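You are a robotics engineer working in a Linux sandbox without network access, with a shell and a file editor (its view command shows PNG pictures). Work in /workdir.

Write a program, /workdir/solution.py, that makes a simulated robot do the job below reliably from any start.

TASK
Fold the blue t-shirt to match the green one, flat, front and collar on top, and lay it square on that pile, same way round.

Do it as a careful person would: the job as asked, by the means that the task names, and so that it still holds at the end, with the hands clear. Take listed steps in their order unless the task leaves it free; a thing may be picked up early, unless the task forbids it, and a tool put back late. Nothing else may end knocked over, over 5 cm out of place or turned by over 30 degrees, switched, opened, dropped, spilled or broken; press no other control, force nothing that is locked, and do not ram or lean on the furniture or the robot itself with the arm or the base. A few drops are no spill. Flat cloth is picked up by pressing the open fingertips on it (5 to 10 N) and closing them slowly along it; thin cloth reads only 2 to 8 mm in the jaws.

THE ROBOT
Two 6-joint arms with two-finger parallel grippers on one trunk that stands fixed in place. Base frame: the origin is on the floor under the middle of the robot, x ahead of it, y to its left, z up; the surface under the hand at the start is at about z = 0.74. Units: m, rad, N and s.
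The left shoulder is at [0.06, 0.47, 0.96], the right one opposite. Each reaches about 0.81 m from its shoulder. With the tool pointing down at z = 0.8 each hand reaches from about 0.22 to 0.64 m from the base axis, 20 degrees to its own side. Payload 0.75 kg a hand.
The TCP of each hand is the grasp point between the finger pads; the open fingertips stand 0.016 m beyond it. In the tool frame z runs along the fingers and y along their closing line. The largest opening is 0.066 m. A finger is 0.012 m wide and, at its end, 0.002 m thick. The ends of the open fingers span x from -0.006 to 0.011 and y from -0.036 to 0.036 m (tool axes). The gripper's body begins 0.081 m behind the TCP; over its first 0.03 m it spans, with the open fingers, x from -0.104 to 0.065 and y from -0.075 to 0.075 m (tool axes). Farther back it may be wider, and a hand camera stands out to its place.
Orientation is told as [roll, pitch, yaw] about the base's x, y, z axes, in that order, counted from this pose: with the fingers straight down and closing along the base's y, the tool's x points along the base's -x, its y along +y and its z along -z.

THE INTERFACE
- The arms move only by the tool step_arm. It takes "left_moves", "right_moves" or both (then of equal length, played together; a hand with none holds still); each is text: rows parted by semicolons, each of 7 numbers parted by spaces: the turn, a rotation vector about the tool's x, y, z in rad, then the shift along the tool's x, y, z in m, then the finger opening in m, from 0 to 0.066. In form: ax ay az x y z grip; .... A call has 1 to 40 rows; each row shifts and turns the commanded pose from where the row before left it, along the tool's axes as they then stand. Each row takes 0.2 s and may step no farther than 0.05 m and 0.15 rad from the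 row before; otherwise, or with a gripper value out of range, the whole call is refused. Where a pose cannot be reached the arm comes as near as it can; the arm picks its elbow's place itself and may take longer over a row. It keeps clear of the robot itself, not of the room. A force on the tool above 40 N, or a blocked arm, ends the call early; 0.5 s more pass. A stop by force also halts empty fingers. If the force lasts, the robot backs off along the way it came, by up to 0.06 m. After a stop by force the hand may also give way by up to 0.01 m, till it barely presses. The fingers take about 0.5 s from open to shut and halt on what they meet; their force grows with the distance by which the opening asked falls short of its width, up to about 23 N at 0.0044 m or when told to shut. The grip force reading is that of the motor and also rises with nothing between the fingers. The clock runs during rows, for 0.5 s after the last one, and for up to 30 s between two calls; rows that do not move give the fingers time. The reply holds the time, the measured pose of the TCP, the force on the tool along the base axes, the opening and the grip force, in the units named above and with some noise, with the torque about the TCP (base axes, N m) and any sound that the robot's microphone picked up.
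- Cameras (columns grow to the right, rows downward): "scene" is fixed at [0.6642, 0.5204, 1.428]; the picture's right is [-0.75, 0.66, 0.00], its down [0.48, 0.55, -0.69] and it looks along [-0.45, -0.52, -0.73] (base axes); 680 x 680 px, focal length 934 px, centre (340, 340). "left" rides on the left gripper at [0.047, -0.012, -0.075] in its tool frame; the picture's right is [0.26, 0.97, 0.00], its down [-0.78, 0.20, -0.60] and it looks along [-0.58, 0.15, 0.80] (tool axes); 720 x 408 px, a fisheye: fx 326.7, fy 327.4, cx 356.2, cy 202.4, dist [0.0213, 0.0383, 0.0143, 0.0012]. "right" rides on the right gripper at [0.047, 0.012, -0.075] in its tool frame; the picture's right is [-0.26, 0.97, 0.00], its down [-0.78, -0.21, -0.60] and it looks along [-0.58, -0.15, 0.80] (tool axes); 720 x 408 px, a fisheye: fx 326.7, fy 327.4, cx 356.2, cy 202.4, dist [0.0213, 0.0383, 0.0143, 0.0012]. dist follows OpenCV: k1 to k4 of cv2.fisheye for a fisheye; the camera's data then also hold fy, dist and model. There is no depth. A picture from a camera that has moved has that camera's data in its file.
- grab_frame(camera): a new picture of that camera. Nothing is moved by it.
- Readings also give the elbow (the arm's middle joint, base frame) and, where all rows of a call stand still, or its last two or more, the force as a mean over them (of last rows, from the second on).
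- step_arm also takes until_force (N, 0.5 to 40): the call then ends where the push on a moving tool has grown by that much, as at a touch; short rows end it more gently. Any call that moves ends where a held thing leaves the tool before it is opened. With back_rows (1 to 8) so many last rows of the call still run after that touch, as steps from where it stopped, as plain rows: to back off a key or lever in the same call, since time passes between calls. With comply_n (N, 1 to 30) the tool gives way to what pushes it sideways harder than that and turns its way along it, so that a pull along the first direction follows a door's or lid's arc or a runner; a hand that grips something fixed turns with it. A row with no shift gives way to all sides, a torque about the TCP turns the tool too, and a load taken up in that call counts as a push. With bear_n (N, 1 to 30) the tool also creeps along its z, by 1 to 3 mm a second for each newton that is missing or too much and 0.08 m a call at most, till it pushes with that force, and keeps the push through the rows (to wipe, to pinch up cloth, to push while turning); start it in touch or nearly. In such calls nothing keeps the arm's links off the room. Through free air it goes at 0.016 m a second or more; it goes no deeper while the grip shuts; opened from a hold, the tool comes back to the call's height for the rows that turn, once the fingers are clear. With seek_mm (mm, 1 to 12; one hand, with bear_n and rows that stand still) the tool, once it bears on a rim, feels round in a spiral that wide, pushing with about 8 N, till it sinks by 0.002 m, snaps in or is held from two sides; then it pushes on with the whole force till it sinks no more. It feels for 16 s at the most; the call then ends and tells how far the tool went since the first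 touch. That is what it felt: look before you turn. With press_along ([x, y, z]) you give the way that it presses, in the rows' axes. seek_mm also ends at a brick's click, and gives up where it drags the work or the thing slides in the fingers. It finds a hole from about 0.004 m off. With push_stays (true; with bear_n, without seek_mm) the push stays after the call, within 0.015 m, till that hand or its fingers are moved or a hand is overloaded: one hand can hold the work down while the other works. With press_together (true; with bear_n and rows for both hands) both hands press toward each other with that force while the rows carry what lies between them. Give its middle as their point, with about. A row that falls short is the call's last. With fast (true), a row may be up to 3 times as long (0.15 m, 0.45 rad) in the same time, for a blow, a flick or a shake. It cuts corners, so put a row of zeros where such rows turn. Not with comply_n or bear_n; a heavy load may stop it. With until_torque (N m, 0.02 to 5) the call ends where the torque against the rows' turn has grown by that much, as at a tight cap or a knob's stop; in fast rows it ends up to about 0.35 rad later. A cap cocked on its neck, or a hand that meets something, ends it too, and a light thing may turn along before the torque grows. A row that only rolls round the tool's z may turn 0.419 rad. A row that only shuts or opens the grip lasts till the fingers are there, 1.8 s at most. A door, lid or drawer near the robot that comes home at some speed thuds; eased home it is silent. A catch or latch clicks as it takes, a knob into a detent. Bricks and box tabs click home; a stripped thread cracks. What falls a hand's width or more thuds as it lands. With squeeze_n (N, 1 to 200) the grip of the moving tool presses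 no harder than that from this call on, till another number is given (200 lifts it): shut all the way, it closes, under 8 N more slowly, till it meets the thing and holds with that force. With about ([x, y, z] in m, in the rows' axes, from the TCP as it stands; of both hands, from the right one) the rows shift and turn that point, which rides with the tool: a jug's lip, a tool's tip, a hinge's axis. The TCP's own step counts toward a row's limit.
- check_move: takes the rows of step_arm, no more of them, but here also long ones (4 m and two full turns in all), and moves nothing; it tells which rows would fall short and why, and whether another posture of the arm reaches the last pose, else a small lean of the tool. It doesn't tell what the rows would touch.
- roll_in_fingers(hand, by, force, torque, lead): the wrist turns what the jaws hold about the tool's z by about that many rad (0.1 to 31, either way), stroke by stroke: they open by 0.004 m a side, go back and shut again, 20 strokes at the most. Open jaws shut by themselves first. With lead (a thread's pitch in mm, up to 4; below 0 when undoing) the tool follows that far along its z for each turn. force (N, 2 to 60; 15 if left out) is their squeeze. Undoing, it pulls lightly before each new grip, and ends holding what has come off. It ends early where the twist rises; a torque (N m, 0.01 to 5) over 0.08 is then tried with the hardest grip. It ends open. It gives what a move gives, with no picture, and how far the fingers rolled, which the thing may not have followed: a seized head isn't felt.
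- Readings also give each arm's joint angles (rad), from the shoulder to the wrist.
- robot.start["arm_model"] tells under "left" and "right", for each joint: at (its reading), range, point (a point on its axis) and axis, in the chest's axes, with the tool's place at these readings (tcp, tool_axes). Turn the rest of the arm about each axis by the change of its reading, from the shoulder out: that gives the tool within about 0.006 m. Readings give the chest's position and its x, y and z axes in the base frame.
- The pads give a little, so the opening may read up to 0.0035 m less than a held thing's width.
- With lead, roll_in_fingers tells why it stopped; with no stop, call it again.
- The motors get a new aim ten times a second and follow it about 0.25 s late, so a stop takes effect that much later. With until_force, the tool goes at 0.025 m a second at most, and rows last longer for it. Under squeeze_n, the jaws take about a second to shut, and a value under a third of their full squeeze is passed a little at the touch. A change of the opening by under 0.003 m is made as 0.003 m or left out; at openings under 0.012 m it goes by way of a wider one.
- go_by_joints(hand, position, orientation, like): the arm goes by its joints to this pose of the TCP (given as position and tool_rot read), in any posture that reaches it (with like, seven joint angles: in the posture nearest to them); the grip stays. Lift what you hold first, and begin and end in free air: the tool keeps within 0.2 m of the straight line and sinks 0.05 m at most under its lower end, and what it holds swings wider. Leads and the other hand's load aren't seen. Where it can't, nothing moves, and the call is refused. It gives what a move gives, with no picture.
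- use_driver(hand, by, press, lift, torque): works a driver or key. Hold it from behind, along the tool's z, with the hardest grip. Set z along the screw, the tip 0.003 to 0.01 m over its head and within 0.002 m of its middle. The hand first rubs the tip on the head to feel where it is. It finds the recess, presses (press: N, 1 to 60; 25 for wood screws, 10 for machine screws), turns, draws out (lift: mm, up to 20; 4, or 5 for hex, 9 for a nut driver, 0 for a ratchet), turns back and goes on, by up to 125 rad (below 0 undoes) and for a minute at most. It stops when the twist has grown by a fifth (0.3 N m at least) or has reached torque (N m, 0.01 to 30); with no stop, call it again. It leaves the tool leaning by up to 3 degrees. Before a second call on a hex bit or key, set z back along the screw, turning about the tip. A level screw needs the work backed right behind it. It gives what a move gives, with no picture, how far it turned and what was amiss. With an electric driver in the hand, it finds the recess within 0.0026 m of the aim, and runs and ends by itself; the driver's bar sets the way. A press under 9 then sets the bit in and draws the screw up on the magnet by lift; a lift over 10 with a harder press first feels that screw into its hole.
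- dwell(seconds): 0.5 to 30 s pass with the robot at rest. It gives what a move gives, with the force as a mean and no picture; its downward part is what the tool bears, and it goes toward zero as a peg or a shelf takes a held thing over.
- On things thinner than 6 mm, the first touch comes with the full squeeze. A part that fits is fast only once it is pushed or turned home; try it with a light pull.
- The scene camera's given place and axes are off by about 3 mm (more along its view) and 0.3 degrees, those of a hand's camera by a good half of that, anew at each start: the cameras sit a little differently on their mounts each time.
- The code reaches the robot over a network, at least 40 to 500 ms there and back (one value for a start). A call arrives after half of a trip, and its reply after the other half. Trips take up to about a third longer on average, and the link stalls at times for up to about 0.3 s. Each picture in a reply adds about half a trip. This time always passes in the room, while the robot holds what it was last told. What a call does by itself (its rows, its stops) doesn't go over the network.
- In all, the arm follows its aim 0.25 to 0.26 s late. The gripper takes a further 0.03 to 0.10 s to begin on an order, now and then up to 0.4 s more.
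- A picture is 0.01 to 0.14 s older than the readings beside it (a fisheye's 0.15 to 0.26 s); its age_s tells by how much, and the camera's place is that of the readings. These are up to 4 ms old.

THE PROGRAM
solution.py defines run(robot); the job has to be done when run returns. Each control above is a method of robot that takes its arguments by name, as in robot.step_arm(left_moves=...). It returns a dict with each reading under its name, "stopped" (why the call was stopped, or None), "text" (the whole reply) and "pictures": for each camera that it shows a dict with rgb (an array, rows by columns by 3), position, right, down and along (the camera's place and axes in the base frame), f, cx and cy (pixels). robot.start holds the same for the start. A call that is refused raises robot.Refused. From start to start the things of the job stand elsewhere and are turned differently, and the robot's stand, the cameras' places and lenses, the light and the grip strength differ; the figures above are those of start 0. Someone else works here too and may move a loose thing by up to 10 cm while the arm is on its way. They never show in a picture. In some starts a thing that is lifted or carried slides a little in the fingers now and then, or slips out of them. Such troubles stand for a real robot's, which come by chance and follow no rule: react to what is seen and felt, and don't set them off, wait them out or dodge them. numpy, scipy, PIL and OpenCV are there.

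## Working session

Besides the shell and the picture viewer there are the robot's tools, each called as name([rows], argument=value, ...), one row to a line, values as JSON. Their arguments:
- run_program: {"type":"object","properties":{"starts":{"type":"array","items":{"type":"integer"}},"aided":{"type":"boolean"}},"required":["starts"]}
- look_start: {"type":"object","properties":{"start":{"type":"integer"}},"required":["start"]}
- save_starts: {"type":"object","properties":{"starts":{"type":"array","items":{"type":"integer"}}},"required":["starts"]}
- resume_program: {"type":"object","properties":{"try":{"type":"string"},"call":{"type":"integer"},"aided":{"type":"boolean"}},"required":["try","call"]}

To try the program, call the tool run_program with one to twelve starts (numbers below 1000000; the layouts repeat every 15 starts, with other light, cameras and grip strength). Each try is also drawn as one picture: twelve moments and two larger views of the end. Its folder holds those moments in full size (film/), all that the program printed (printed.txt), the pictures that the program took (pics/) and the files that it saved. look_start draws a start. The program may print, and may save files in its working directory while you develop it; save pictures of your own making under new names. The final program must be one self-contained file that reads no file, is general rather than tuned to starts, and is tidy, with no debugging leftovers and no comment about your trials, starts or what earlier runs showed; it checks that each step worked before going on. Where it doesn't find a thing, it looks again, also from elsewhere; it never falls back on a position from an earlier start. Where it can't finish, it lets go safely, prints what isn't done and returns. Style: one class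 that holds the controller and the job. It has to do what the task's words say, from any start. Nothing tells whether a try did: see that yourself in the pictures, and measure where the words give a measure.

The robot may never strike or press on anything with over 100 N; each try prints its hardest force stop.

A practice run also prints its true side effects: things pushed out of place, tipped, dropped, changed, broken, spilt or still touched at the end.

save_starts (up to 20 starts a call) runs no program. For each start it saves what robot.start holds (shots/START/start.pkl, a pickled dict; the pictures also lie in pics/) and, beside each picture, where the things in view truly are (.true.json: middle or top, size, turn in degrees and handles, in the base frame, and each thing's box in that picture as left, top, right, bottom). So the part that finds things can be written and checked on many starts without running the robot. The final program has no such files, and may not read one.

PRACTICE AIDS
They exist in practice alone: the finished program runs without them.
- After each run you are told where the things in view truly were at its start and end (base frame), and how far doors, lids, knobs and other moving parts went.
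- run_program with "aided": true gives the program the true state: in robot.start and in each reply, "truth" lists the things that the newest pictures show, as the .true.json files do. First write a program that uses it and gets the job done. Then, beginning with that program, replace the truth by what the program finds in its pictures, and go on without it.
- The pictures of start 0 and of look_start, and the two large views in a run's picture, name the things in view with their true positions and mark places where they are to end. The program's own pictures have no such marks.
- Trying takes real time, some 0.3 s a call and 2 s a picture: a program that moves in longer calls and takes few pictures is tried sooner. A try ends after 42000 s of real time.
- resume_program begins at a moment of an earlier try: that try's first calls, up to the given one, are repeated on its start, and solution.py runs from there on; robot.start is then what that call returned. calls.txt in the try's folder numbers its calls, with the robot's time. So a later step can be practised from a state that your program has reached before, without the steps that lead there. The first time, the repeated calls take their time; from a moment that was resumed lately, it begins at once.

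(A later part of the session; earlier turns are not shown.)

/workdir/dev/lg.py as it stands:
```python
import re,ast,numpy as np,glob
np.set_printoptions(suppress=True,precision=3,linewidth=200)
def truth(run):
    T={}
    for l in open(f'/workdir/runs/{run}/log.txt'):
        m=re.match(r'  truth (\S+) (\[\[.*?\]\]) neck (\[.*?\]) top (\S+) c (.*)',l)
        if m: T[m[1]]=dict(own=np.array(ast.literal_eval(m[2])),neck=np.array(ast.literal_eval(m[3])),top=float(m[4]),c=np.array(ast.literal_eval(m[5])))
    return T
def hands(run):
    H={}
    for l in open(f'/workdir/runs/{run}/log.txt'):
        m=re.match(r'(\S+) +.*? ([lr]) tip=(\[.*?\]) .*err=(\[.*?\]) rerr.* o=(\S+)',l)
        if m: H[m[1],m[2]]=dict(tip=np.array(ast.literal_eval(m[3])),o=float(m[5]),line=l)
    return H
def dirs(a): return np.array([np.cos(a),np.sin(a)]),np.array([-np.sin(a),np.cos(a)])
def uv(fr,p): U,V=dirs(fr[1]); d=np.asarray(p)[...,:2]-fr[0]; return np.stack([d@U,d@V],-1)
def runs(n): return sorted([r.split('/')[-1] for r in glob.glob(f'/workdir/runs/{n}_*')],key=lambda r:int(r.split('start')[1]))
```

run_program(starts=[45,46,47,48,49,51,52,53,54,57,58,59], aided=true)

```text
start 45: the program ran to its end; ended at 200 s after 122 calls; force stops 0; side effects: none; picture: runs/022_start45/film.png
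truly, at the start (base frame, m): blue t-shirt middle [0.522, 0.172, 0.742], its own corners (two of the hem, then the upper outer ends) [[0.268, 0.043, 0.742], [0.319, 0.372, 0.742], [0.675, 0.403, 0.743], [0.596, -0.095, 0.743]], the middle of its top edge [0.722, 0.141, 0.742], 100% lying open; folded green t-shirt middle [0.499, -0.256, 0.771], turned -83.0 degrees; folded red t-shirt middle [0.501, -0.26, 0.75], turned -85.0 degrees
truly, at the end (base frame, m): blue t-shirt middle [0.49, -0.252, 0.794], its own corners (two of the hem, then the upper outer ends) [[0.577, -0.167, 0.788], [0.599, -0.311, 0.79], [0.511, -0.21, 0.794], [0.539, -0.29, 0.793]], the middle of its top edge [0.6, -0.215, 0.783], 29% lying open; folded green t-shirt middle [0.492, -0.254, 0.771], turned -84.0 degrees; folded red t-shirt middle [0.495, -0.246, 0.75], turned -83.0 degrees

start 46: the program ran to its end; ended at 276 s after 164 calls; force stops 0; side effects: none; picture: runs/022_start46/film.png
truly, at the start (base frame, m): blue t-shirt middle [0.526, 0.11, 0.742], its own corners (two of the hem, then the upper outer ends) [[0.332, -0.099, 0.742], [0.266, 0.227, 0.742], [0.588, 0.38, 0.743], [0.689, -0.114, 0.743]], the middle of its top edge [0.725, 0.151, 0.742], 100% lying open; folded green t-shirt middle [0.572, -0.359, 0.771], turned -112.0 degrees
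truly, at the end (base frame, m): blue t-shirt middle [0.578, -0.363, 0.787], its own corners (two of the hem, then the upper outer ends) [[0.523, -0.224, 0.792], [0.698, -0.342, 0.747], [0.699, -0.351, 0.741], [0.612, -0.343, 0.787]], the middle of its top edge [0.578, -0.247, 0.776], 37% lying open; folded green t-shirt middle [0.577, -0.355, 0.771], turned -110.0 degrees; folded red t-shirt middle [0.573, -0.353, 0.75], turned -109.0 degrees

start 47: the program ran to its end; ended at 213 s after 132 calls; force stops 0; side effects: none; picture: runs/022_start47/film.png
truly, at the start (base frame, m): blue t-shirt middle [0.522, 0.084, 0.742], its own corners (two of the hem, then the upper outer ends) [[0.25, -0.001, 0.742], [0.354, 0.315, 0.742], [0.71, 0.288, 0.743], [0.552, -0.192, 0.743]], the middle of its top edge [0.714, 0.02, 0.742], 100% lying open; folded green t-shirt middle [0.411, -0.404, 0.771], turned -82.0 degrees; folded red t-shirt middle [0.413, -0.408, 0.75], turned -85.0 degrees
truly, at the end (base frame, m): blue t-shirt middle [0.405, -0.408, 0.792], its own corners (two of the hem, then the upper outer ends) [[0.479, -0.325, 0.785], [0.52, -0.487, 0.787], [0.436, -0.365, 0.787], [0.466, -0.437, 0.791]], the middle of its top edge [0.524, -0.396, 0.783], 32% lying open; folded green t-shirt middle [0.417, -0.408, 0.771], turned -82.0 degrees; folded red t-shirt middle [0.418, -0.394, 0.75], turned -83.0 degrees

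start 48: the program ran to its end; ended at 276 s after 170 calls; force stops 0; side effects: none; picture: runs/022_start48/film.png
truly, at the start (base frame, m): blue t-shirt middle [0.435, 0.183, 0.742], its own corners (two of the hem, then the upper outer ends) [[0.193, 0.033, 0.742], [0.215, 0.365, 0.742], [0.566, 0.428, 0.743], [0.533, -0.076, 0.743]], the middle of its top edge [0.637, 0.17, 0.742], 100% lying open; folded green t-shirt middle [0.457, -0.266, 0.771], turned -112.0 degrees; folded red t-shirt middle [0.451, -0.268, 0.75], turned -115.0 degrees
truly, at the end (base frame, m): blue t-shirt middle [0.416, -0.249, 0.795], its own corners (two of the hem, then the upper outer ends) [[0.513, -0.264, 0.791], [0.466, -0.364, 0.794], [0.456, -0.194, 0.793], [0.441, -0.309, 0.794]], the middle of its top edge [0.526, -0.292, 0.783], 28% lying open; folded green t-shirt middle [0.425, -0.255, 0.771], turned -110.0 degrees; folded red t-shirt middle [0.423, -0.256, 0.75], turned -110.0 degrees

start 49: the program ran to its end; ended at 215 s after 122 calls; force stops 0; side effects: none; picture: runs/022_start49/film.png
truly, at the start (base frame, m): blue t-shirt middle [0.481, 0.144, 0.742], its own corners (two of the hem, then the upper outer ends) [[0.291, -0.069, 0.742], [0.219, 0.256, 0.742], [0.538, 0.416, 0.743], [0.648, -0.077, 0.743]], the middle of its top edge [0.679, 0.189, 0.742], 100% lying open; folded green t-shirt middle [0.378, -0.325, 0.771], turned -99.0 degrees; folded red t-shirt middle [0.375, -0.338, 0.75], turned -101.0 degrees
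truly, at the end (base frame, m): blue t-shirt middle [0.362, -0.324, 0.793], its own corners (two of the hem, then the upper outer ends) [[0.473, -0.258, 0.789], [0.437, -0.412, 0.792], [0.408, -0.28, 0.788], [0.378, -0.378, 0.802]], the middle of its top edge [0.476, -0.35, 0.783], 30% lying open; folded green t-shirt middle [0.382, -0.323, 0.771], turned -100.0 degrees; folded red t-shirt middle [0.383, -0.326, 0.75], turned -101.0 degrees

start 51: the program ran to its end; ended at 266 s after 138 calls; force stops 0; side effects: none; picture: runs/022_start51/film.png
truly, at the start (base frame, m): blue t-shirt middle [0.441, 0.127, 0.742], its own corners (two of the hem, then the upper outer ends) [[0.216, -0.048, 0.742], [0.203, 0.284, 0.742], [0.546, 0.384, 0.743], [0.566, -0.12, 0.743]], the middle of its top edge [0.644, 0.135, 0.742], 100% lying open; folded green t-shirt middle [0.468, -0.355, 0.771], turned -76.0 degrees; folded red t-shirt middle [0.47, -0.357, 0.75], turned -79.0 degrees
truly, at the end (base frame, m): blue t-shirt middle [0.451, -0.348, 0.794], its own corners (two of the hem, then the upper outer ends) [[0.531, -0.261, 0.787], [0.55, -0.371, 0.794], [0.459, -0.312, 0.794], [0.524, -0.37, 0.796]], the middle of its top edge [0.563, -0.323, 0.783], 28% lying open; folded green t-shirt middle [0.464, -0.346, 0.771], turned -75.0 degrees; folded red t-shirt middle [0.463, -0.343, 0.75], turned -75.0 degrees

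start 52: the program ran to its end; ended at 253 s after 139 calls; force stops 0; side effects: none; picture: runs/022_start52/film.png
truly, at the start (base frame, m): blue t-shirt middle [0.43, 0.061, 0.742], its own corners (two of the hem, then the upper outer ends) [[0.186, -0.086, 0.742], [0.213, 0.246, 0.742], [0.565, 0.303, 0.743], [0.524, -0.2, 0.743]], the middle of its top edge [0.632, 0.045, 0.742], 100% lying open; folded green t-shirt middle [0.467, -0.42, 0.771], turned -102.0 degrees; folded red t-shirt middle [0.463, -0.431, 0.75], turned -105.0 degrees
truly, at the end (base frame, m): blue t-shirt middle [0.446, -0.409, 0.793], its own corners (two of the hem, then the upper outer ends) [[0.546, -0.356, 0.786], [0.521, -0.474, 0.788], [0.498, -0.381, 0.787], [0.494, -0.455, 0.8]], the middle of its top edge [0.562, -0.447, 0.783], 31% lying open; folded green t-shirt middle [0.461, -0.408, 0.771], turned -103.0 degrees; folded red t-shirt middle [0.461, -0.414, 0.75], turned -103.0 degrees

start 53: the program ran to its end; ended at 288 s after 173 calls; force stops 0; side effects: none; picture: runs/022_start53/film.png
truly, at the start (base frame, m): blue t-shirt middle [0.516, 0.193, 0.742], its own corners (two of the hem, then the upper outer ends) [[0.298, 0.01, 0.742], [0.273, 0.342, 0.742], [0.612, 0.453, 0.743], [0.65, -0.05, 0.743]], the middle of its top edge [0.718, 0.209, 0.742], 100% lying open; folded green t-shirt middle [0.4, -0.335, 0.771], turned -88.0 degrees; folded red t-shirt middle [0.4, -0.342, 0.75], turned -90.0 degrees
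truly, at the end (base frame, m): blue t-shirt middle [0.39, -0.337, 0.787], its own corners (two of the hem, then the upper outer ends) [[0.34, -0.231, 0.78], [0.495, -0.229, 0.779], [0.528, -0.319, 0.741], [0.437, -0.304, 0.787]], the middle of its top edge [0.381, -0.231, 0.782], 36% lying open; folded green t-shirt middle [0.397, -0.329, 0.771], turned -90.0 degrees; folded red t-shirt middle [0.4, -0.327, 0.75], turned -92.0 degrees

start 54: the program ran to its end; ended at 233 s after 134 calls; force stops 0; side effects: none; picture: runs/022_start54/film.png
truly, at the start (base frame, m): blue t-shirt middle [0.513, 0.174, 0.742], its own corners (two of the hem, then the upper outer ends) [[0.281, 0.008, 0.742], [0.282, 0.341, 0.742], [0.628, 0.426, 0.743], [0.627, -0.079, 0.743]], the middle of its top edge [0.716, 0.174, 0.742], 100% lying open; folded green t-shirt middle [0.441, -0.314, 0.771], turned -87.0 degrees; folded red t-shirt middle [0.442, -0.321, 0.75], turned -90.0 degrees
truly, at the end (base frame, m): blue t-shirt middle [0.428, -0.3, 0.794], its own corners (two of the hem, then the upper outer ends) [[0.527, -0.237, 0.791], [0.514, -0.362, 0.787], [0.474, -0.267, 0.796], [0.477, -0.327, 0.79]], the middle of its top edge [0.547, -0.296, 0.783], 29% lying open; folded green t-shirt middle [0.44, -0.301, 0.771], turned -90.0 degrees; folded red t-shirt middle [0.441, -0.301, 0.75], turned -91.0 degrees

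start 57: the program ran to its end; ended at 218 s after 131 calls; force stops 0; side effects: none; picture: runs/022_start57/film.png
truly, at the start (base frame, m): blue t-shirt middle [0.502, 0.113, 0.742], its own corners (two of the hem, then the upper outer ends) [[0.288, -0.075, 0.742], [0.256, 0.256, 0.742], [0.591, 0.374, 0.742], [0.641, -0.128, 0.743]], the middle of its top edge [0.704, 0.132, 0.742], 100% lying open
truly, at the end (base frame, m): blue t-shirt middle [0.486, -0.314, 0.793], its own corners (two of the hem, then the upper outer ends) [[0.557, -0.226, 0.787], [0.593, -0.375, 0.792], [0.5, -0.259, 0.791], [0.528, -0.35, 0.799]], the middle of its top edge [0.602, -0.276, 0.783], 30% lying open; folded green t-shirt middle [0.498, -0.313, 0.771], turned -77.0 degrees; folded red t-shirt middle [0.496, -0.307, 0.75], turned -77.0 degrees

start 58: the program ran to its end; ended at 213 s after 128 calls; force stops 0; side effects: none; picture: runs/022_start58/film.png
truly, at the start (base frame, m): blue t-shirt middle [0.467, 0.211, 0.742], its own corners (two of the hem, then the upper outer ends) [[0.217, 0.075, 0.742], [0.258, 0.405, 0.742], [0.612, 0.447, 0.743], [0.55, -0.053, 0.743]], the middle of its top edge [0.668, 0.186, 0.742], 100% lying open; folded green t-shirt middle [0.394, -0.259, 0.771], turned -84.0 degrees; folded red t-shirt middle [0.396, -0.264, 0.75], turned -87.0 degrees
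truly, at the end (base frame, m): blue t-shirt middle [0.384, -0.251, 0.795], its own corners (two of the hem, then the upper outer ends) [[0.47, -0.169, 0.787], [0.473, -0.296, 0.789], [0.395, -0.196, 0.793], [0.426, -0.3, 0.805]], the middle of its top edge [0.502, -0.233, 0.783], 28% lying open; folded green t-shirt middle [0.395, -0.253, 0.771], turned -84.0 degrees; folded red t-shirt middle [0.398, -0.25, 0.75], turned -84.0 degrees

start 59: the program ran to its end; ended at 259 s after 146 calls; force stops 0; side effects: none; picture: runs/022_start59/film.png
truly, at the start (base frame, m): blue t-shirt middle [0.435, 0.058, 0.742], its own corners (two of the hem, then the upper outer ends) [[0.206, -0.112, 0.742], [0.201, 0.221, 0.742], [0.545, 0.312, 0.743], [0.554, -0.192, 0.743]], the middle of its top edge [0.638, 0.061, 0.742], 100% lying open
truly, at the end (base frame, m): blue t-shirt middle [0.439, -0.405, 0.792], its own corners (two of the hem, then the upper outer ends) [[0.551, -0.377, 0.787], [0.502, -0.518, 0.788], [0.488, -0.378, 0.792], [0.47, -0.449, 0.798]], the middle of its top edge [0.553, -0.438, 0.783], 30% lying open; folded green t-shirt middle [0.454, -0.421, 0.771], turned -108.0 degrees; folded red t-shirt middle [0.456, -0.414, 0.75], turned -108.0 degrees
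```

```bash
cd /workdir/dev; export PYTHONPATH=.:$PYTHONPATH; cp main21.py ../solution.py; python3 score.py 022; for r in ../runs/022_*; do echo $r $(grep MISS $r/log.txt | cut -d' ' -f2); done; for k in 46 53; do sed -n '/Tpress/,$p' ../runs/022_start$k/log.txt | cut -c1-260 | head -60; done
```

```text
 45 len  232 wid sh  177 fold  168 | edges far  +11 near   -8 L  +13 R   -5 | neck v +19 ang +6.8 skew -14 hem u  -18  -11 v  +78  -68 top  33 open 0.29 | pile   7  -1 t=199.8 
 46 len  267 wid sh  163 fold  189 | edges far  +36 near   +3 L   -6 R   +7 | neck v +108 ang -2.6 skew -18 hem u  -60 +145 v +105  +54 top  38 open 0.37 | pile   6  +2 t=276.2 ['Not done: lay the shirt square on the pile (the shirt lies on the pile, but not true to its edges).']
 47 len  241 wid sh  200 fold  174 | edges far   +7 near   +5 L   +4 R   +7 | neck v  -2 ang +1.1 skew -14 hem u  -35  -17 v  +74  -93 top  32 open 0.32 | pile   7  +0 t=212.4 
 48 len  223 wid sh  135 fold  171 | edges far   +7 near  -13 L   -6 R  -12 | neck v  -3 ang +2.7 skew  +3 hem u  -22  -32 v  +22  -88 top  36 open 0.28 | pile  34  +2 t=276.2 
 49 len  234 wid sh  172 fold  160 | edges far   -3 near   +8 L  -15 R   -2 | neck v  -4 ang -1.2 skew  +7 hem u  -19  -28 v  +80  -78 top  34 open 0.3 | pile   4  -1 t=214.4 
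 51 len  222 wid sh  188 fold  173 | edges far   +1 near   -8 L   +1 R   -2 | neck v  -5 ang +0.8 skew  -0 hem u  -15  -25 v  +65  -46 top  36 open 0.28 | pile  10  +1 t=264.9 
 52 len  235 wid sh  199 fold  175 | edges far   +7 near   -1 L   +1 R   +8 | neck v -12 ang +0.6 skew  +1 hem u  -36  -34 v  +70  -51 top  34 open 0.31 | pile  13  -1 t=252.3 
 53 len  258 wid sh  188 fold  173 | edges far  +16 near  +12 L   +6 R   -7 | neck v +92 ang -0.6 skew -11 hem u  -41 +114 v  +98 +100 top  42 open 0.36 | pile   7  -2 t=287.6 ['Not done: lay the shirt square on the pile (the shirt lies on the pile, but not true to its edges).']
 54 len  227 wid sh  190 fold  182 | edges far   +7 near   -9 L   +0 R   +1 | neck v  +5 ang +0.0 skew  +2 hem u  -20  -33 v  +64  -61 top  32 open 0.29 | pile  13  -3 t=232.5 
 57 len  233 wid sh  173 fold  165 | edges far   +9 near   -5 L   +0 R  -11 | neck v  +7 ang +2.3 skew  -3 hem u  -33  -31 v  +71  -82 top  34 open 0.3 | pile  16 +15 t=217.8 
 58 len  233 wid sh  172 fold  161 | edges far   +8 near   -4 L   +4 R  -16 | neck v  -1 ang +3.0 skew +13 hem u  -25  -35 v  +76  -51 top  35 open 0.28 | pile   6  +0 t=213.1 
 59 len  229 wid sh  192 fold  171 | edges far   -1 near   +1 L  +21 R  -17 | neck v  -5 ang +2.9 skew  -2 hem u  -21  -24 v  +72  -77 top  33 open 0.3 | pile   3  -3 t=258.1 
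../runs/022_start45 1.7
../runs/022_start46 -11.9 -11.9
../runs/022_start47 5.7 -1.5
../runs/022_start48 -16.7 -3.7
../runs/022_start49 2.3
../runs/022_start51 -8.3 1.8
../runs/022_start52 13.2 -0.6
../runs/022_start53 -17.7 -8.1
../runs/022_start54 -8.8 0.6
../runs/022_start57 3.3
../runs/022_start58 3.5
../runs/022_start59 -5.4 -4.3
  Tpress     c=104 t=190.3 w=3432 l tip=[0.461, 0.163, 0.748] rot=[-96, -4, -33] err=[1, -2, 11] F=[-4.1, 2.6, 9.7] o=0.0464
  Tpress     c=104 t=190.3 w=3432 r tip=[0.461, 0.009, 0.753] rot=[84, 2, 34] err=[1, 6, 16] F=[-2.8, -3.9, 8.3] o=0.0458
  truth T [[0.445, 0.186, 0.757], [0.348, 0.186, 0.746], [0.441, 0.1, 0.754], [0.344, 0.089, 0.746]] neck [0.4, 0.192, 0.742] top 0.779 c [[0.479, 0.18, 0.749], [0.31, 0.194, 0.758], [0.284, -0.005, 0.748], [0.468, -0.016, 0.76]]
  Tshut      c=105 t=191.8 w=3495 l tip=[0.462, 0.162, 0.749] rot=[-96, -4, -34] err=[2, -4, 12] F=[-3.8, 1.9, 9.3] o=0.0045
  Tshut      c=105 t=191.8 w=3495 r tip=[0.461, 0.01, 0.753] rot=[84, 2, 34] err=[2, 8, 16] F=[-1.9, -2.0, 8.7] o=0.0045
  truth T [[0.47, 0.185, 0.744], [0.362, 0.184, 0.747], [0.454, 0.098, 0.754], [0.36, 0.087, 0.746]] neck [0.42, 0.188, 0.742] top 0.789 c [[0.475, 0.197, 0.741], [0.323, 0.191, 0.76], [0.303, -0.01, 0.751], [0.468, -0.012, 0.748]]
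  Theld      c=107 t=195.0 w=3622 l tip=[0.433, 0.168, 1.01] rot=[-97, 24, -54] err=[1, -3, -9] F=[3.4, -4.7, -1.3] o=0.0045
  Theld      c=107 t=195.0 w=3622 r tip=[0.407, 0.006, 1.004] rot=[85, 31, 42] err=[0, 2, -16] F=[1.9, 3.2, -2.6] o=0.0042
  truth T [[0.442, 0.188, 0.997], [0.391, 0.167, 0.77], [0.375, 0.123, 0.741], [0.417, 0.098, 0.878]] neck [0.449, 0.188, 0.947] top 1.03 c [[0.459, 0.205, 0.894], [0.391, 0.168, 0.78], [0.36, 0.009, 0.82], [0.411, -0.015, 1.0]]
  Theld      c=109 t=198.6 w=3769 l tip=[0.521, -0.042, 1.019] rot=[-59, 54, -27] err=[0, 2, 0] F=[-2.3, 5.7, 0.1] o=0.0045
  Theld      c=109 t=198.6 w=3769 r tip=[0.604, -0.187, 1.021] rot=[124, -2, 61] err=[-2, 4, 1] F=[-12.1, -0.6, -2.9] o=0.0042
  truth T [[0.516, -0.028, 1.004], [0.524, -0.067, 0.776], [0.522, -0.08, 0.741], [0.565, -0.112, 0.886]] neck [0.525, -0.022, 0.955] top 1.039 c [[0.627, -0.195, 0.994], [0.526, -0.001, 0.902], [0.512, -0.015, 1.002], [0.555, -0.216, 0.837]]
  Theld      c=111 t=201.2 w=3876 l tip=[0.443, -0.093, 0.938] rot=[-57, 49, -28] err=[1, 1, 2] F=[-2.4, 6.6, -0.1] o=0.0045
  Theld      c=111 t=201.2 w=3876 r tip=[0.523, -0.235, 0.924] rot=[121, -6, 57] err=[-2, 6, -12] F=[6.7, 0.5, -2.0] o=0.0042
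  truth T [[0.437, -0.078, 0.924], [0.514, -0.069, 0.753], [0.513, -0.078, 0.741], [0.499, -0.135, 0.804]] neck [0.451, -0.062, 0.877] top 0.954 c [[0.591, -0.208, 0.799], [0.555, -0.025, 0.751], [0.433, -0.065, 0.922], [0.537, -0.26, 0.914]]
  Theld      c=113 t=204.5 w=4021 l tip=[0.329, -0.168, 0.807] rot=[-62, 30, -21] err=[7, 2, 3] F=[-0.3, 7.9, 1.2] o=0.0042
  Theld      c=113 t=204.5 w=4021 r tip=[0.408, -0.31, 0.811] rot=[127, -6, 37] err=[1, 7, 7] F=[1.4, 2.2, 1.9] o=0.0042
  truth T [[0.322, -0.148, 0.8], [0.53, -0.087, 0.756], [0.534, -0.095, 0.741], [0.465, -0.172, 0.788]] neck [0.366, -0.121, 0.784] top 0.825 c [[0.579, -0.181, 0.787], [0.555, -0.067, 0.759], [0.319, -0.135, 0.801], [0.426, -0.334, 0.812]]
MISS -11.9 [ 0.44  -0.189  0.617]
  Theld      c=117 t=209.4 w=4228 l tip=[0.521, -0.046, 0.99] rot=[-60, 53, -26] err=[0, -2, -30] F=[1.2, -0.9, -3.2] o=0.0042
  Theld      c=117 t=209.4 w=4228 r tip=[0.604, -0.19, 1.019] rot=[123, -2, 61] err=[-1, 1, 0] F=[-11.2, -0.6, -1.9] o=0.0042
  truth T [[0.516, -0.031, 0.976], [0.535, -0.108, 0.751], [0.541, -0.106, 0.741], [0.573, -0.131, 0.868]] neck [0.528, -0.032, 0.924] top 1.036 c [[0.632, -0.195, 0.973], [0.531, -0.018, 0.869], [0.512, -0.018, 0.974], [0.596, -0.228, 0.843]]
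  Theld      c=119 t=210.8 w=4283 l tip=[0.512, -0.038, 0.996] rot=[-57, 54, -24] err=[2, -3, -23] F=[5.0, -6.7, -0.8] o=0.0042
  Theld      c=119 t=210.8 w=4283 r tip=[0.601, -0.178, 1.02] rot=[126, -3, 61] err=[0, 0, 1] F=[-6.0, -0.2, -0.8] o=0.0042
  truth T [[0.507, -0.023, 0.981], [0.529, -0.099, 0.751], [0.534, -0.109, 0.741], [0.566, -0.116, 0.87]] neck [0.519, -0.022, 0.929] top 1.037 c [[0.629, -0.181, 0.975], [0.521, -0.008, 0.875], [0.502, -0.01, 0.98], [0.6, -0.214, 0.844]]
  Theld      c=121 t=213.3 w=4362 l tip=[0.436, -0.087, 0.937] rot=[-55, 50, -25] err=[3, 2, 2] F=[-2.8, 4.5, -0.5] o=0.0042
  Theld      c=121 t=213.3 w=4362 r tip=[0.523, -0.226, 0.923] rot=[124, -9, 56] err=[-1, 6, -12] F=[7.2, 1.6, -0.8] o=0.0042
  truth T [[0.429, -0.071, 0.923], [0.507, -0.072, 0.743], [0.517, -0.088, 0.741], [0.494, -0.12, 0.803]] neck [0.439, -0.059, 0.874] top 0.951 c [[0.613, -0.164, 0.77], [0.543, -0.032, 0.749], [0.424, -0.058, 0.921], [0.538, -0.25, 0.913]]
  Theld      c=123 t=216.6 w=4469 l tip=[0.324, -0.169, 0.805] rot=[-59, 32, -20] err=[6, 1, 1] F=[-1.7, 7.9, 1.8] o=0.0042
  Theld      c=123 t=216.6 w=4469 r tip=[0.41, -0.305, 0.809] rot=[130, -8, 36] err=[1, 7, 5] F=[2.0, 1.1, 1.8] o=0.0042
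  truth T [[0.316, -0.15, 0.798], [0.515, -0.075, 0.756], [0.527, -0.093, 0.741], [0.461, -0.161, 0.787]] neck [0.36, -0.12, 0.783] top 0.824 c [[0.587, -0.206, 0.803], [0.551, -0.061, 0.759], [0.313, -0.137, 0.799], [0.429, -0.329, 0.81]]
MISS -11.9 [ 0.44  -0.189  0.617]
  Theld      c=127 t=221.6 w=4621 l tip=[0.508, -0.038, 0.992] rot=[-57, 54, -23] err=[-3, -3, -28] F=[1.1, -0.3, -3.6] o=0.0042
  Theld      c=127 t=221.6 w=4621 r tip=[0.599, -0.177, 1.02] rot=[126, -4, 62] err=[-2, 0, 1] F=[-11.7, -1.1, -2.4] o=0.0042
  truth T [[0.502, -0.023, 0.977], [0.529, -0.102, 0.753], [0.534, -0.098, 0.742], [0.566, -0.117, 0.867]] neck [0.513, -0.023, 0.925] top 1.037 c [[0.627, -0.184, 0.984], [0.516, -0.009, 0.871], [0.497, -0.011, 0.976], [0.586, -0.209, 0.832]]
  Theld      c=129 t=223.1 w=4655 l tip=[0.501, -0.028, 0.997] rot=[-54, 56, -21] err=[2, -2, -22] F=[5.0, -7.1, -1.5] o=0.0042
  Theld      c=129 t=223.1 w=4655 r tip=[0.594, -0.166, 1.023] rot=[129, -4, 62] err=[-2, -1, 3] F=[-1.0, -0.1, 0.7] o=0.0042
  truth T [[0.495, -0.014, 0.982], [0.525, -0.107, 0.754], [0.527, -0.102, 0.742], [0.561, -0.102, 0.87]] neck [0.506, -0.014, 0.93] top 1.038 c [[0.623, -0.171, 0.986], [0.507, 0.0, 0.875], [0.49, -0.002, 0.981], [0.594, -0.197, 0.855]]
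  Theld      c=131 t=225.6 w=4709 l tip=[0.428, -0.082, 0.937] rot=[-52, 51, -23] err=[3, 2, 1] F=[-2.1, 6.1, -0.2] o=0.0042
  Theld      c=131 t=225.6 w=4709 r tip=[0.52, -0.216, 0.922] rot=[127, -11, 56] err=[-2, 6, -13] F=[8.3, 1.5, -1.4] o=0.0042
  truth T [[0.42, -0.067, 0.923], [0.518, -0.101, 0.75], [0.516, -0.099, 0.741], [0.49, -0.109, 0.802]] neck [0.432, -0.054, 0.874] top 0.951 c [[0.624, -0.103, 0.743], [0.52, -0.013, 0.748], [0.415, -0.054, 0.921], [0.536, -0.239, 0.913]]
  Theld      c=133 t=228.9 w=4782 l tip=[0.32, -0.167, 0.806] rot=[-56, 33, -20] err=[7, 3, 2] F=[-0.8, 5.7, 2.0] o=0.0042
  Theld      c=133 t=228.9 w=4782 r tip=[0.411, -0.302, 0.808] rot=[133, -10, 36] err=[0, 6, 4] F=[2.4, 1.2, 1.9] o=0.0042
  truth T [[0.311, -0.149, 0.798], [0.509, -0.083, 0.746], [0.521, -0.097, 0.741], [0.456, -0.153, 0.787]] neck [0.354, -0.119, 0.781] top 0.822 c [[0.586, -0.225, 0.785], [0.537, -0.054, 0.755], [0.307, -0.136, 0.798], [0.431, -0.325, 0.808]]
  Tdown      c=134 t=228.9 w=4786 l tip=[0.32, -0.167, 0.806] rot=[-56, 33, -20] err=[7, 3, 2] F=[-0.8, 5.7, 2.0] o=0.0042
  Tdown      c=134 t=228.9 w=4786 r tip=[0.411, -0.302, 0.808] rot=[133, -10, 36] err=[0, 6, 4] F=[2.4, 1.2, 1.9] o=0.0042
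  truth T [[0.311, -0.15, 0.798], [0.509, -0.083, 0.746], [0.521, -0.097, 0.741], [0.456, -0.154, 0.787]] neck [0.354, -0.119, 0.781] top 0.822 c [[0.586, -0.225, 0.785], [0.537, -0.054, 0.755], [0.307, -0.136, 0.798], [0.431, -0.325, 0.808]]
FIT T blue 2 0.98 fr=[0.169, -0.35] -330.8 cuts=[160.0, 107.0, 111.0, 218.0, 108.0, 87.0] box=[0.444, -0.189] 32.2 [0.261, 0.207] t=241.3 w=4867 c=144
  truth T [[0.299, -0.158, 0.796], [0.508, -0.084, 0.746], [0.521, -0.097, 0.741], [0.456, -0.153, 0.787]] neck [0.356, -0.121, 0.778] top 0.82 c [[0.589, -0.212, 0.79], [0.537, -0.054, 0.754], [0.291, -0.188, 0.791], [0.421, -0.328, 0.806]]
  pile {'green': ([0.445, -0.188], 34.0), 'red': ([0.443, -0.195], 33.0)}
PUSH [ 0.44  -0.189] 35.3 goal [ 0.481 -0.336] -3.5 expect [ 0.481 -0.336] -3.5
  push -90.0 0.156 [-38.8  -0.2]
FIT P blue 2 0.99 fr=[0.163, -0.273] -371.6 cuts=[160.0, 107.0, 111.0, 218.0, 108.0, 87.0] box=[0.477, -0.33] -8.6 [0.261, 0.207] t=259.0 w=4956 c=152
  truth P [[0.386, -0.209, 0.796], [0.595, -0.288, 0.746], [0.599, -0.299, 0.741], [0.511, -0.308, 0.787]] neck [0.456, -0.223, 0.776] top 0.82 c [[0.637, -0.283, 0.755], [0.386, -0.209, 0.796], [0.37, -0.418, 0.805], [0.564, -0.446, 0.784]]
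  pile {'green': ([0.48, -0.327], -7.0), 'red': ([0.478, -0.331], -6.0)}
PUSH [ 0.473 -0.327] -5.4 goal [ 0.569 -0.358] -22.4 expect [ 0.569 -0.358] -22.4
  push 0.0 0.101 [-17.   -3.8]
FIT P blue 2 0.95 fr=[0.283, -0.23] -384.9 cuts=[160.0, 107.0, 111.0, 218.0, 108.0, 87.0] box=[0.575, -0.358] -21.9 [0.261, 0.207] t=271.3 w=5037 c=160
  truth P [[0.523, -0.224, 0.792], [0.698, -0.342, 0.747], [0.699, -0.351, 0.741], [0.612, -0.343, 0.787]] neck [0.578, -0.247, 0.776] top 0.82 c [[0.74, -0.346, 0.755], [0.497, -0.232, 0.787], [0.449, -0.416, 0.804], [0.644, -0.484, 0.79]]
  pile {'green': ([0.577, -0.355], -20.0), 'red': ([0.573, -0.353], -19.0)}
  Tpress     c=111 t=205.9 w=3669 l tip=[0.47, 0.166, 0.752] rot=[-95, -4, -34] err=[3, -4, 15] F=[-6.2, 3.5, 13.8] o=0.0468
  Tpress     c=111 t=205.9 w=3669 r tip=[0.45, 0.007, 0.749] rot=[84, 2, 34] err=[1, 5, 12] F=[-3.8, -2.4, 6.3] o=0.0462
  truth T [[0.416, 0.179, 0.744], [0.327, 0.192, 0.75], [0.426, 0.095, 0.755], [0.362, 0.12, 0.755]] neck [0.402, 0.191, 0.742] top 0.772 c [[0.48, 0.179, 0.746], [0.301, 0.192, 0.743], [0.288, -0.004, 0.755], [0.46, -0.018, 0.752]]
  Tshut      c=112 t=207.2 w=3737 l tip=[0.471, 0.165, 0.752] rot=[-96, -4, -34] err=[3, -5, 15] F=[-4.2, 0.4, 12.7] o=0.005
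  Tshut      c=112 t=207.2 w=3737 r tip=[0.45, 0.009, 0.75] rot=[84, 2, 34] err=[1, 6, 13] F=[-0.3, -1.1, 6.8] o=0.004
  truth T [[0.435, 0.175, 0.743], [0.346, 0.193, 0.75], [0.443, 0.093, 0.754], [0.379, 0.119, 0.755]] neck [0.422, 0.187, 0.742] top 0.779 c [[0.469, 0.196, 0.741], [0.318, 0.193, 0.744], [0.304, -0.005, 0.756], [0.459, -0.019, 0.751]]
  Tdown      c=113 t=207.2 w=3748 r tip=[0.45, 0.009, 0.75] rot=[84, 2, 34] err=[1, 6, 13] F=[-0.3, -1.1, 6.8] o=0.004
  truth T [[0.435, 0.175, 0.743], [0.346, 0.193, 0.75], [0.443, 0.093, 0.754], [0.379, 0.119, 0.755]] neck [0.422, 0.187, 0.742] top 0.779 c [[0.469, 0.196, 0.741], [0.318, 0.193, 0.744], [0.304, -0.005, 0.756], [0.459, -0.019, 0.751]]
  shift T right [ 2. -1.]
  Tpress     c=121 t=214.8 w=4103 r tip=[0.447, 0.007, 0.748] rot=[84, 0, 34] err=[0, 5, 13] F=[-2.9, -3.3, 6.2] o=0.0457
  truth T [[0.435, 0.175, 0.743], [0.346, 0.197, 0.75], [0.44, 0.094, 0.754], [0.376, 0.123, 0.755]] neck [0.422, 0.188, 0.742] top 0.775 c [[0.469, 0.195, 0.741], [0.32, 0.198, 0.742], [0.296, 0.002, 0.754], [0.457, -0.021, 0.747]]
  Tshut      c=122 t=216.4 w=4179 r tip=[0.448, 0.009, 0.75] rot=[84, 0, 34] err=[1, 7, 15] F=[-4.4, -3.7, 7.0] o=0.0058
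  truth T [[0.435, 0.174, 0.743], [0.343, 0.187, 0.75], [0.445, 0.093, 0.754], [0.38, 0.116, 0.755]] neck [0.42, 0.185, 0.742] top 0.782 c [[0.469, 0.195, 0.741], [0.314, 0.185, 0.747], [0.318, -0.013, 0.759], [0.452, -0.022, 0.75]]
  Theld      c=124 t=219.6 w=4308 l tip=[0.425, 0.173, 1.013] rot=[-97, 25, -54] err=[0, -5, -9] F=[3.4, -4.2, -0.9] o=0.0046
  Theld      c=124 t=219.6 w=4308 r tip=[0.411, 0.006, 1.007] rot=[85, 31, 43] err=[0, 3, -14] F=[3.4, 6.4, -0.4] o=0.0054
  truth T [[0.426, 0.171, 0.974], [0.418, 0.175, 0.814], [0.396, 0.111, 0.761], [0.409, 0.098, 0.881]] neck [0.444, 0.177, 0.932] top 1.038 c [[0.442, 0.196, 0.984], [0.422, 0.185, 1.021], [0.365, 0.013, 0.87], [0.412, -0.027, 1.002]]
  Theld      c=126 t=222.8 w=4412 l tip=[0.509, -0.033, 1.022] rot=[-80, 40, -44] err=[-4, -1, 0] F=[-4.8, 3.4, -1.2] o=0.0046
  Theld      c=126 t=222.8 w=4412 r tip=[0.543, -0.2, 1.022] rot=[103, 19, 58] err=[-6, 3, 0] F=[-5.2, 1.9, -0.9] o=0.0054
  truth T [[0.51, -0.036, 0.978], [0.506, -0.047, 0.818], [0.518, -0.116, 0.741], [0.523, -0.118, 0.892]] neck [0.525, -0.026, 0.938] top 1.05 c [[0.563, -0.218, 1.007], [0.527, -0.017, 0.882], [0.514, -0.007, 0.987], [0.485, -0.189, 0.832]]
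  Theld      c=128 t=225.4 w=4483 l tip=[0.419, -0.053, 0.917] rot=[-79, 31, -36] err=[0, -2, -21] F=[4.3, -8.4, -0.3] o=0.0046
  Theld      c=128 t=225.4 w=4483 r tip=[0.454, -0.219, 0.929] rot=[101, 14, 55] err=[-3, 4, -9] F=[4.8, 2.0, -2.5] o=0.0054
  truth T [[0.417, -0.057, 0.866], [0.488, -0.049, 0.756], [0.519, -0.115, 0.741], [0.475, -0.131, 0.796]] neck [0.435, -0.053, 0.83] top 0.957 c [[0.543, -0.207, 0.745], [0.498, -0.048, 0.755], [0.409, -0.046, 0.924], [0.453, -0.245, 0.929]]
  Theld      c=130 t=228.7 w=4573 l tip=[0.285, -0.079, 0.804] rot=[-83, 20, -30] err=[4, 1, 0] F=[-0.1, 1.3, 1.4] o=0.0046
  Theld      c=130 t=228.7 w=4573 r tip=[0.32, -0.244, 0.811] rot=[106, 7, 37] err=[2, 7, 7] F=[1.1, 1.1, 2.5] o=0.0054
  truth T [[0.32, -0.069, 0.793], [0.477, -0.051, 0.783], [0.525, -0.123, 0.741], [0.423, -0.134, 0.786]] neck [0.362, -0.058, 0.789] top 0.841 c [[0.521, -0.22, 0.766], [0.477, -0.051, 0.783], [0.28, -0.067, 0.805], [0.323, -0.271, 0.811]]
MISS -17.7 [ 0.39  -0.141  0.253]
  Theld      c=134 t=234.0 w=4719 l tip=[0.509, -0.037, 0.997] rot=[-80, 38, -42] err=[-3, -5, -25] F=[-0.2, 0.4, -2.1] o=0.0046
  Theld      c=134 t=234.0 w=4719 r tip=[0.545, -0.2, 1.012] rot=[102, 19, 58] err=[-4, 3, -10] F=[-3.2, 2.3, -2.5] o=0.0054
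  truth T [[0.517, -0.04, 0.948], [0.499, -0.068, 0.789], [0.534, -0.138, 0.741], [0.534, -0.128, 0.866]] neck [0.525, -0.037, 0.911] top 1.039 c [[0.566, -0.22, 0.998], [0.52, -0.012, 0.961], [0.5, -0.027, 1.003], [0.514, -0.228, 0.765]]
  Theld      c=136 t=235.6 w=4752 l tip=[0.502, -0.019, 1.0] rot=[-76, 41, -39] err=[0, -5, -21] F=[6.0, -7.9, -0.8] o=0.0046
  Theld      c=136 t=235.6 w=4752 r tip=[0.545, -0.181, 1.02] rot=[106, 16, 59] err=[-5, 2, -1] F=[-6.1, 0.1, -1.3] o=0.0054
  truth T [[0.508, -0.024, 0.95], [0.496, -0.058, 0.793], [0.537, -0.139, 0.741], [0.533, -0.114, 0.873]] neck [0.519, -0.022, 0.913] top 1.047 c [[0.567, -0.199, 1.006], [0.509, 0.004, 0.961], [0.492, -0.009, 1.006], [0.525, -0.22, 0.773]]
  Theld      c=138 t=238.2 w=4798 l tip=[0.412, -0.042, 0.929] rot=[-74, 35, -35] err=[1, -3, -8] F=[3.4, -5.7, -0.2] o=0.0046
  Theld      c=138 t=238.2 w=4798 r tip=[0.459, -0.204, 0.929] rot=[104, 11, 56] err=[-1, 4, -8] F=[4.8, 1.3, -2.2] o=0.0054
  truth T [[0.415, -0.039, 0.88], [0.473, -0.027, 0.749], [0.54, -0.102, 0.741], [0.468, -0.105, 0.798]] neck [0.428, -0.033, 0.842] top 0.959 c [[0.542, -0.193, 0.75], [0.482, -0.023, 0.754], [0.402, -0.033, 0.937], [0.46, -0.231, 0.93]]
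  Theld      c=140 t=241.5 w=4858 l tip=[0.279, -0.076, 0.803] rot=[-79, 22, -28] err=[5, 2, -1] F=[-0.1, 4.2, 3.0] o=0.0046
  Theld      c=140 t=241.5 w=4858 r tip=[0.325, -0.239, 0.811] rot=[110, 5, 37] err=[2, 7, 7] F=[1.5, 0.4, 1.3] o=0.0054
  truth T [[0.314, -0.061, 0.785], [0.468, -0.031, 0.783], [0.52, -0.113, 0.741], [0.423, -0.118, 0.787]] neck [0.355, -0.052, 0.786] top 0.841 c [[0.525, -0.209, 0.762], [0.468, -0.031, 0.783], [0.273, -0.064, 0.804], [0.33, -0.266, 0.811]]
MISS -8.1 [ 0.39  -0.141  0.253]
  Theld      c=144 t=246.8 w=4956 l tip=[0.497, -0.019, 0.994] rot=[-76, 41, -38] err=[-4, -5, -27] F=[1.5, -2.4, -1.3] o=0.0046
  Theld      c=144 t=246.8 w=4956 r tip=[0.547, -0.179, 1.014] rot=[106, 14, 59] err=[-4, 4, -7] F=[-1.4, 1.7, -1.3] o=0.0054
  truth T [[0.504, -0.023, 0.942], [0.487, -0.059, 0.786], [0.534, -0.134, 0.742], [0.533, -0.112, 0.865]] neck [0.513, -0.022, 0.908] top 1.042 c [[0.577, -0.181, 0.955], [0.506, 0.004, 0.956], [0.488, -0.009, 1.001], [0.525, -0.22, 0.769]]
  Theld      c=146 t=248.4 w=4981 l tip=[0.496, -0.011, 1.001] rot=[-74, 43, -38] err=[0, -5, -20] F=[5.2, -7.0, -0.1] o=0.0046
  Theld      c=146 t=248.4 w=4981 r tip=[0.547, -0.171, 1.023] rot=[109, 13, 60] err=[-4, 1, 1] F=[-6.7, 1.8, -1.9] o=0.0054
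  truth T [[0.503, -0.015, 0.949], [0.487, -0.052, 0.794], [0.531, -0.134, 0.741], [0.534, -0.103, 0.873]] neck [0.513, -0.014, 0.916] top 1.049 c [[0.578, -0.173, 0.963], [0.503, 0.012, 0.963], [0.485, -0.002, 1.008], [0.53, -0.215, 0.777]]
  Theld      c=148 t=250.9 w=5030 l tip=[0.408, -0.037, 0.933] rot=[-72, 37, -35] err=[2, -3, -4] F=[1.0, -3.3, -0.5] o=0.0046
  Theld      c=148 t=250.9 w=5030 r tip=[0.459, -0.197, 0.928] rot=[106, 9, 56] err=[-2, 4, -9] F=[4.7, 1.7, -3.5] o=0.0053
  truth T [[0.414, -0.031, 0.885], [0.462, -0.021, 0.742], [0.527, -0.094, 0.741], [0.467, -0.092, 0.798]] neck [0.428, -0.024, 0.848] top 0.959 c [[0.55, -0.19, 0.746], [0.471, -0.016, 0.746], [0.398, -0.028, 0.941], [0.461, -0.225, 0.929]]
  Theld      c=150 t=254.2 w=5092 l tip=[0.276, -0.076, 0.804] rot=[-77, 24, -27] err=[5, 1, 0] F=[-1.6, 3.5, 2.2] o=0.0046
  Theld      c=150 t=254.2 w=5092 r tip=[0.326, -0.238, 0.81] rot=[112, 3, 37] err=[1, 5, 6] F=[1.2, 0.3, 1.8] o=0.0054
  truth T [[0.31, -0.06, 0.785], [0.462, -0.025, 0.779], [0.511, -0.11, 0.741], [0.421, -0.111, 0.787]] neck [0.351, -0.05, 0.785] top 0.84 c [[0.532, -0.206, 0.754], [0.462, -0.025, 0.779], [0.269, -0.064, 0.805], [0.332, -0.265, 0.811]]
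  Tdown      c=151 t=254.2 w=5102 l tip=[0.276, -0.076, 0.804] rot=[-77, 24, -27] err=[5, 1, 0] F=[-1.6, 3.5, 2.2] o=0.0046
  Tdown      c=151 t=254.2 w=5102 r tip=[0.326, -0.238, 0.81] rot=[112, 3, 37] err=[1, 5, 6] F=[1.2, 0.3, 1.8] o=0.0054
  truth T [[0.31, -0.06, 0.785], [0.462, -0.025, 0.779], [0.511, -0.11, 0.741], [0.421, -0.111, 0.787]] neck [0.35, -0.05, 0.785] top 0.84 c [[0.532, -0.206, 0.754], [0.462, -0.025, 0.779], [0.269, -0.065, 0.805], [0.332, -0.265, 0.811]]
FIT T blue 2 0.99 fr=[0.085, -0.243] -334.8 cuts=[208.0, 90.0, 37.0, 177.0, 113.0, 149.0] box=[0.385, -0.14] 14.4 [0.251, 0.195] t=266.7 w=5198 c=161
  truth T [[0.31, -0.063, 0.782], [0.462, -0.025, 0.779], [0.511, -0.111, 0.741], [0.422, -0.111, 0.787]] neck [0.351, -0.052, 0.784] top 0.824 c [[0.532, -0.206, 0.753], [0.462, -0.025, 0.779], [0.243, -0.082, 0.782], [0.294, -0.248, 0.805]]
  pile {'green': ([0.388, -0.146], 13.0), 'red': ([0.391, -0.145], 11.0)}
PUSH [ 0.39  -0.141] 14.5 goal [ 0.4   -0.328] 1.5 expect [ 0.4   -0.328] 1.5
  push -90.0 0.187 [-13.   -4.8]
FIT P blue 2 0.98 fr=[0.079, -0.355] -348.2 cuts=[208.0, 90.0, 37.0, 177.0, 113.0, 149.0] box=[0.395, -0.326] 0.9 [0.251, 0.195] t=283.4 w=5258 c=169
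```

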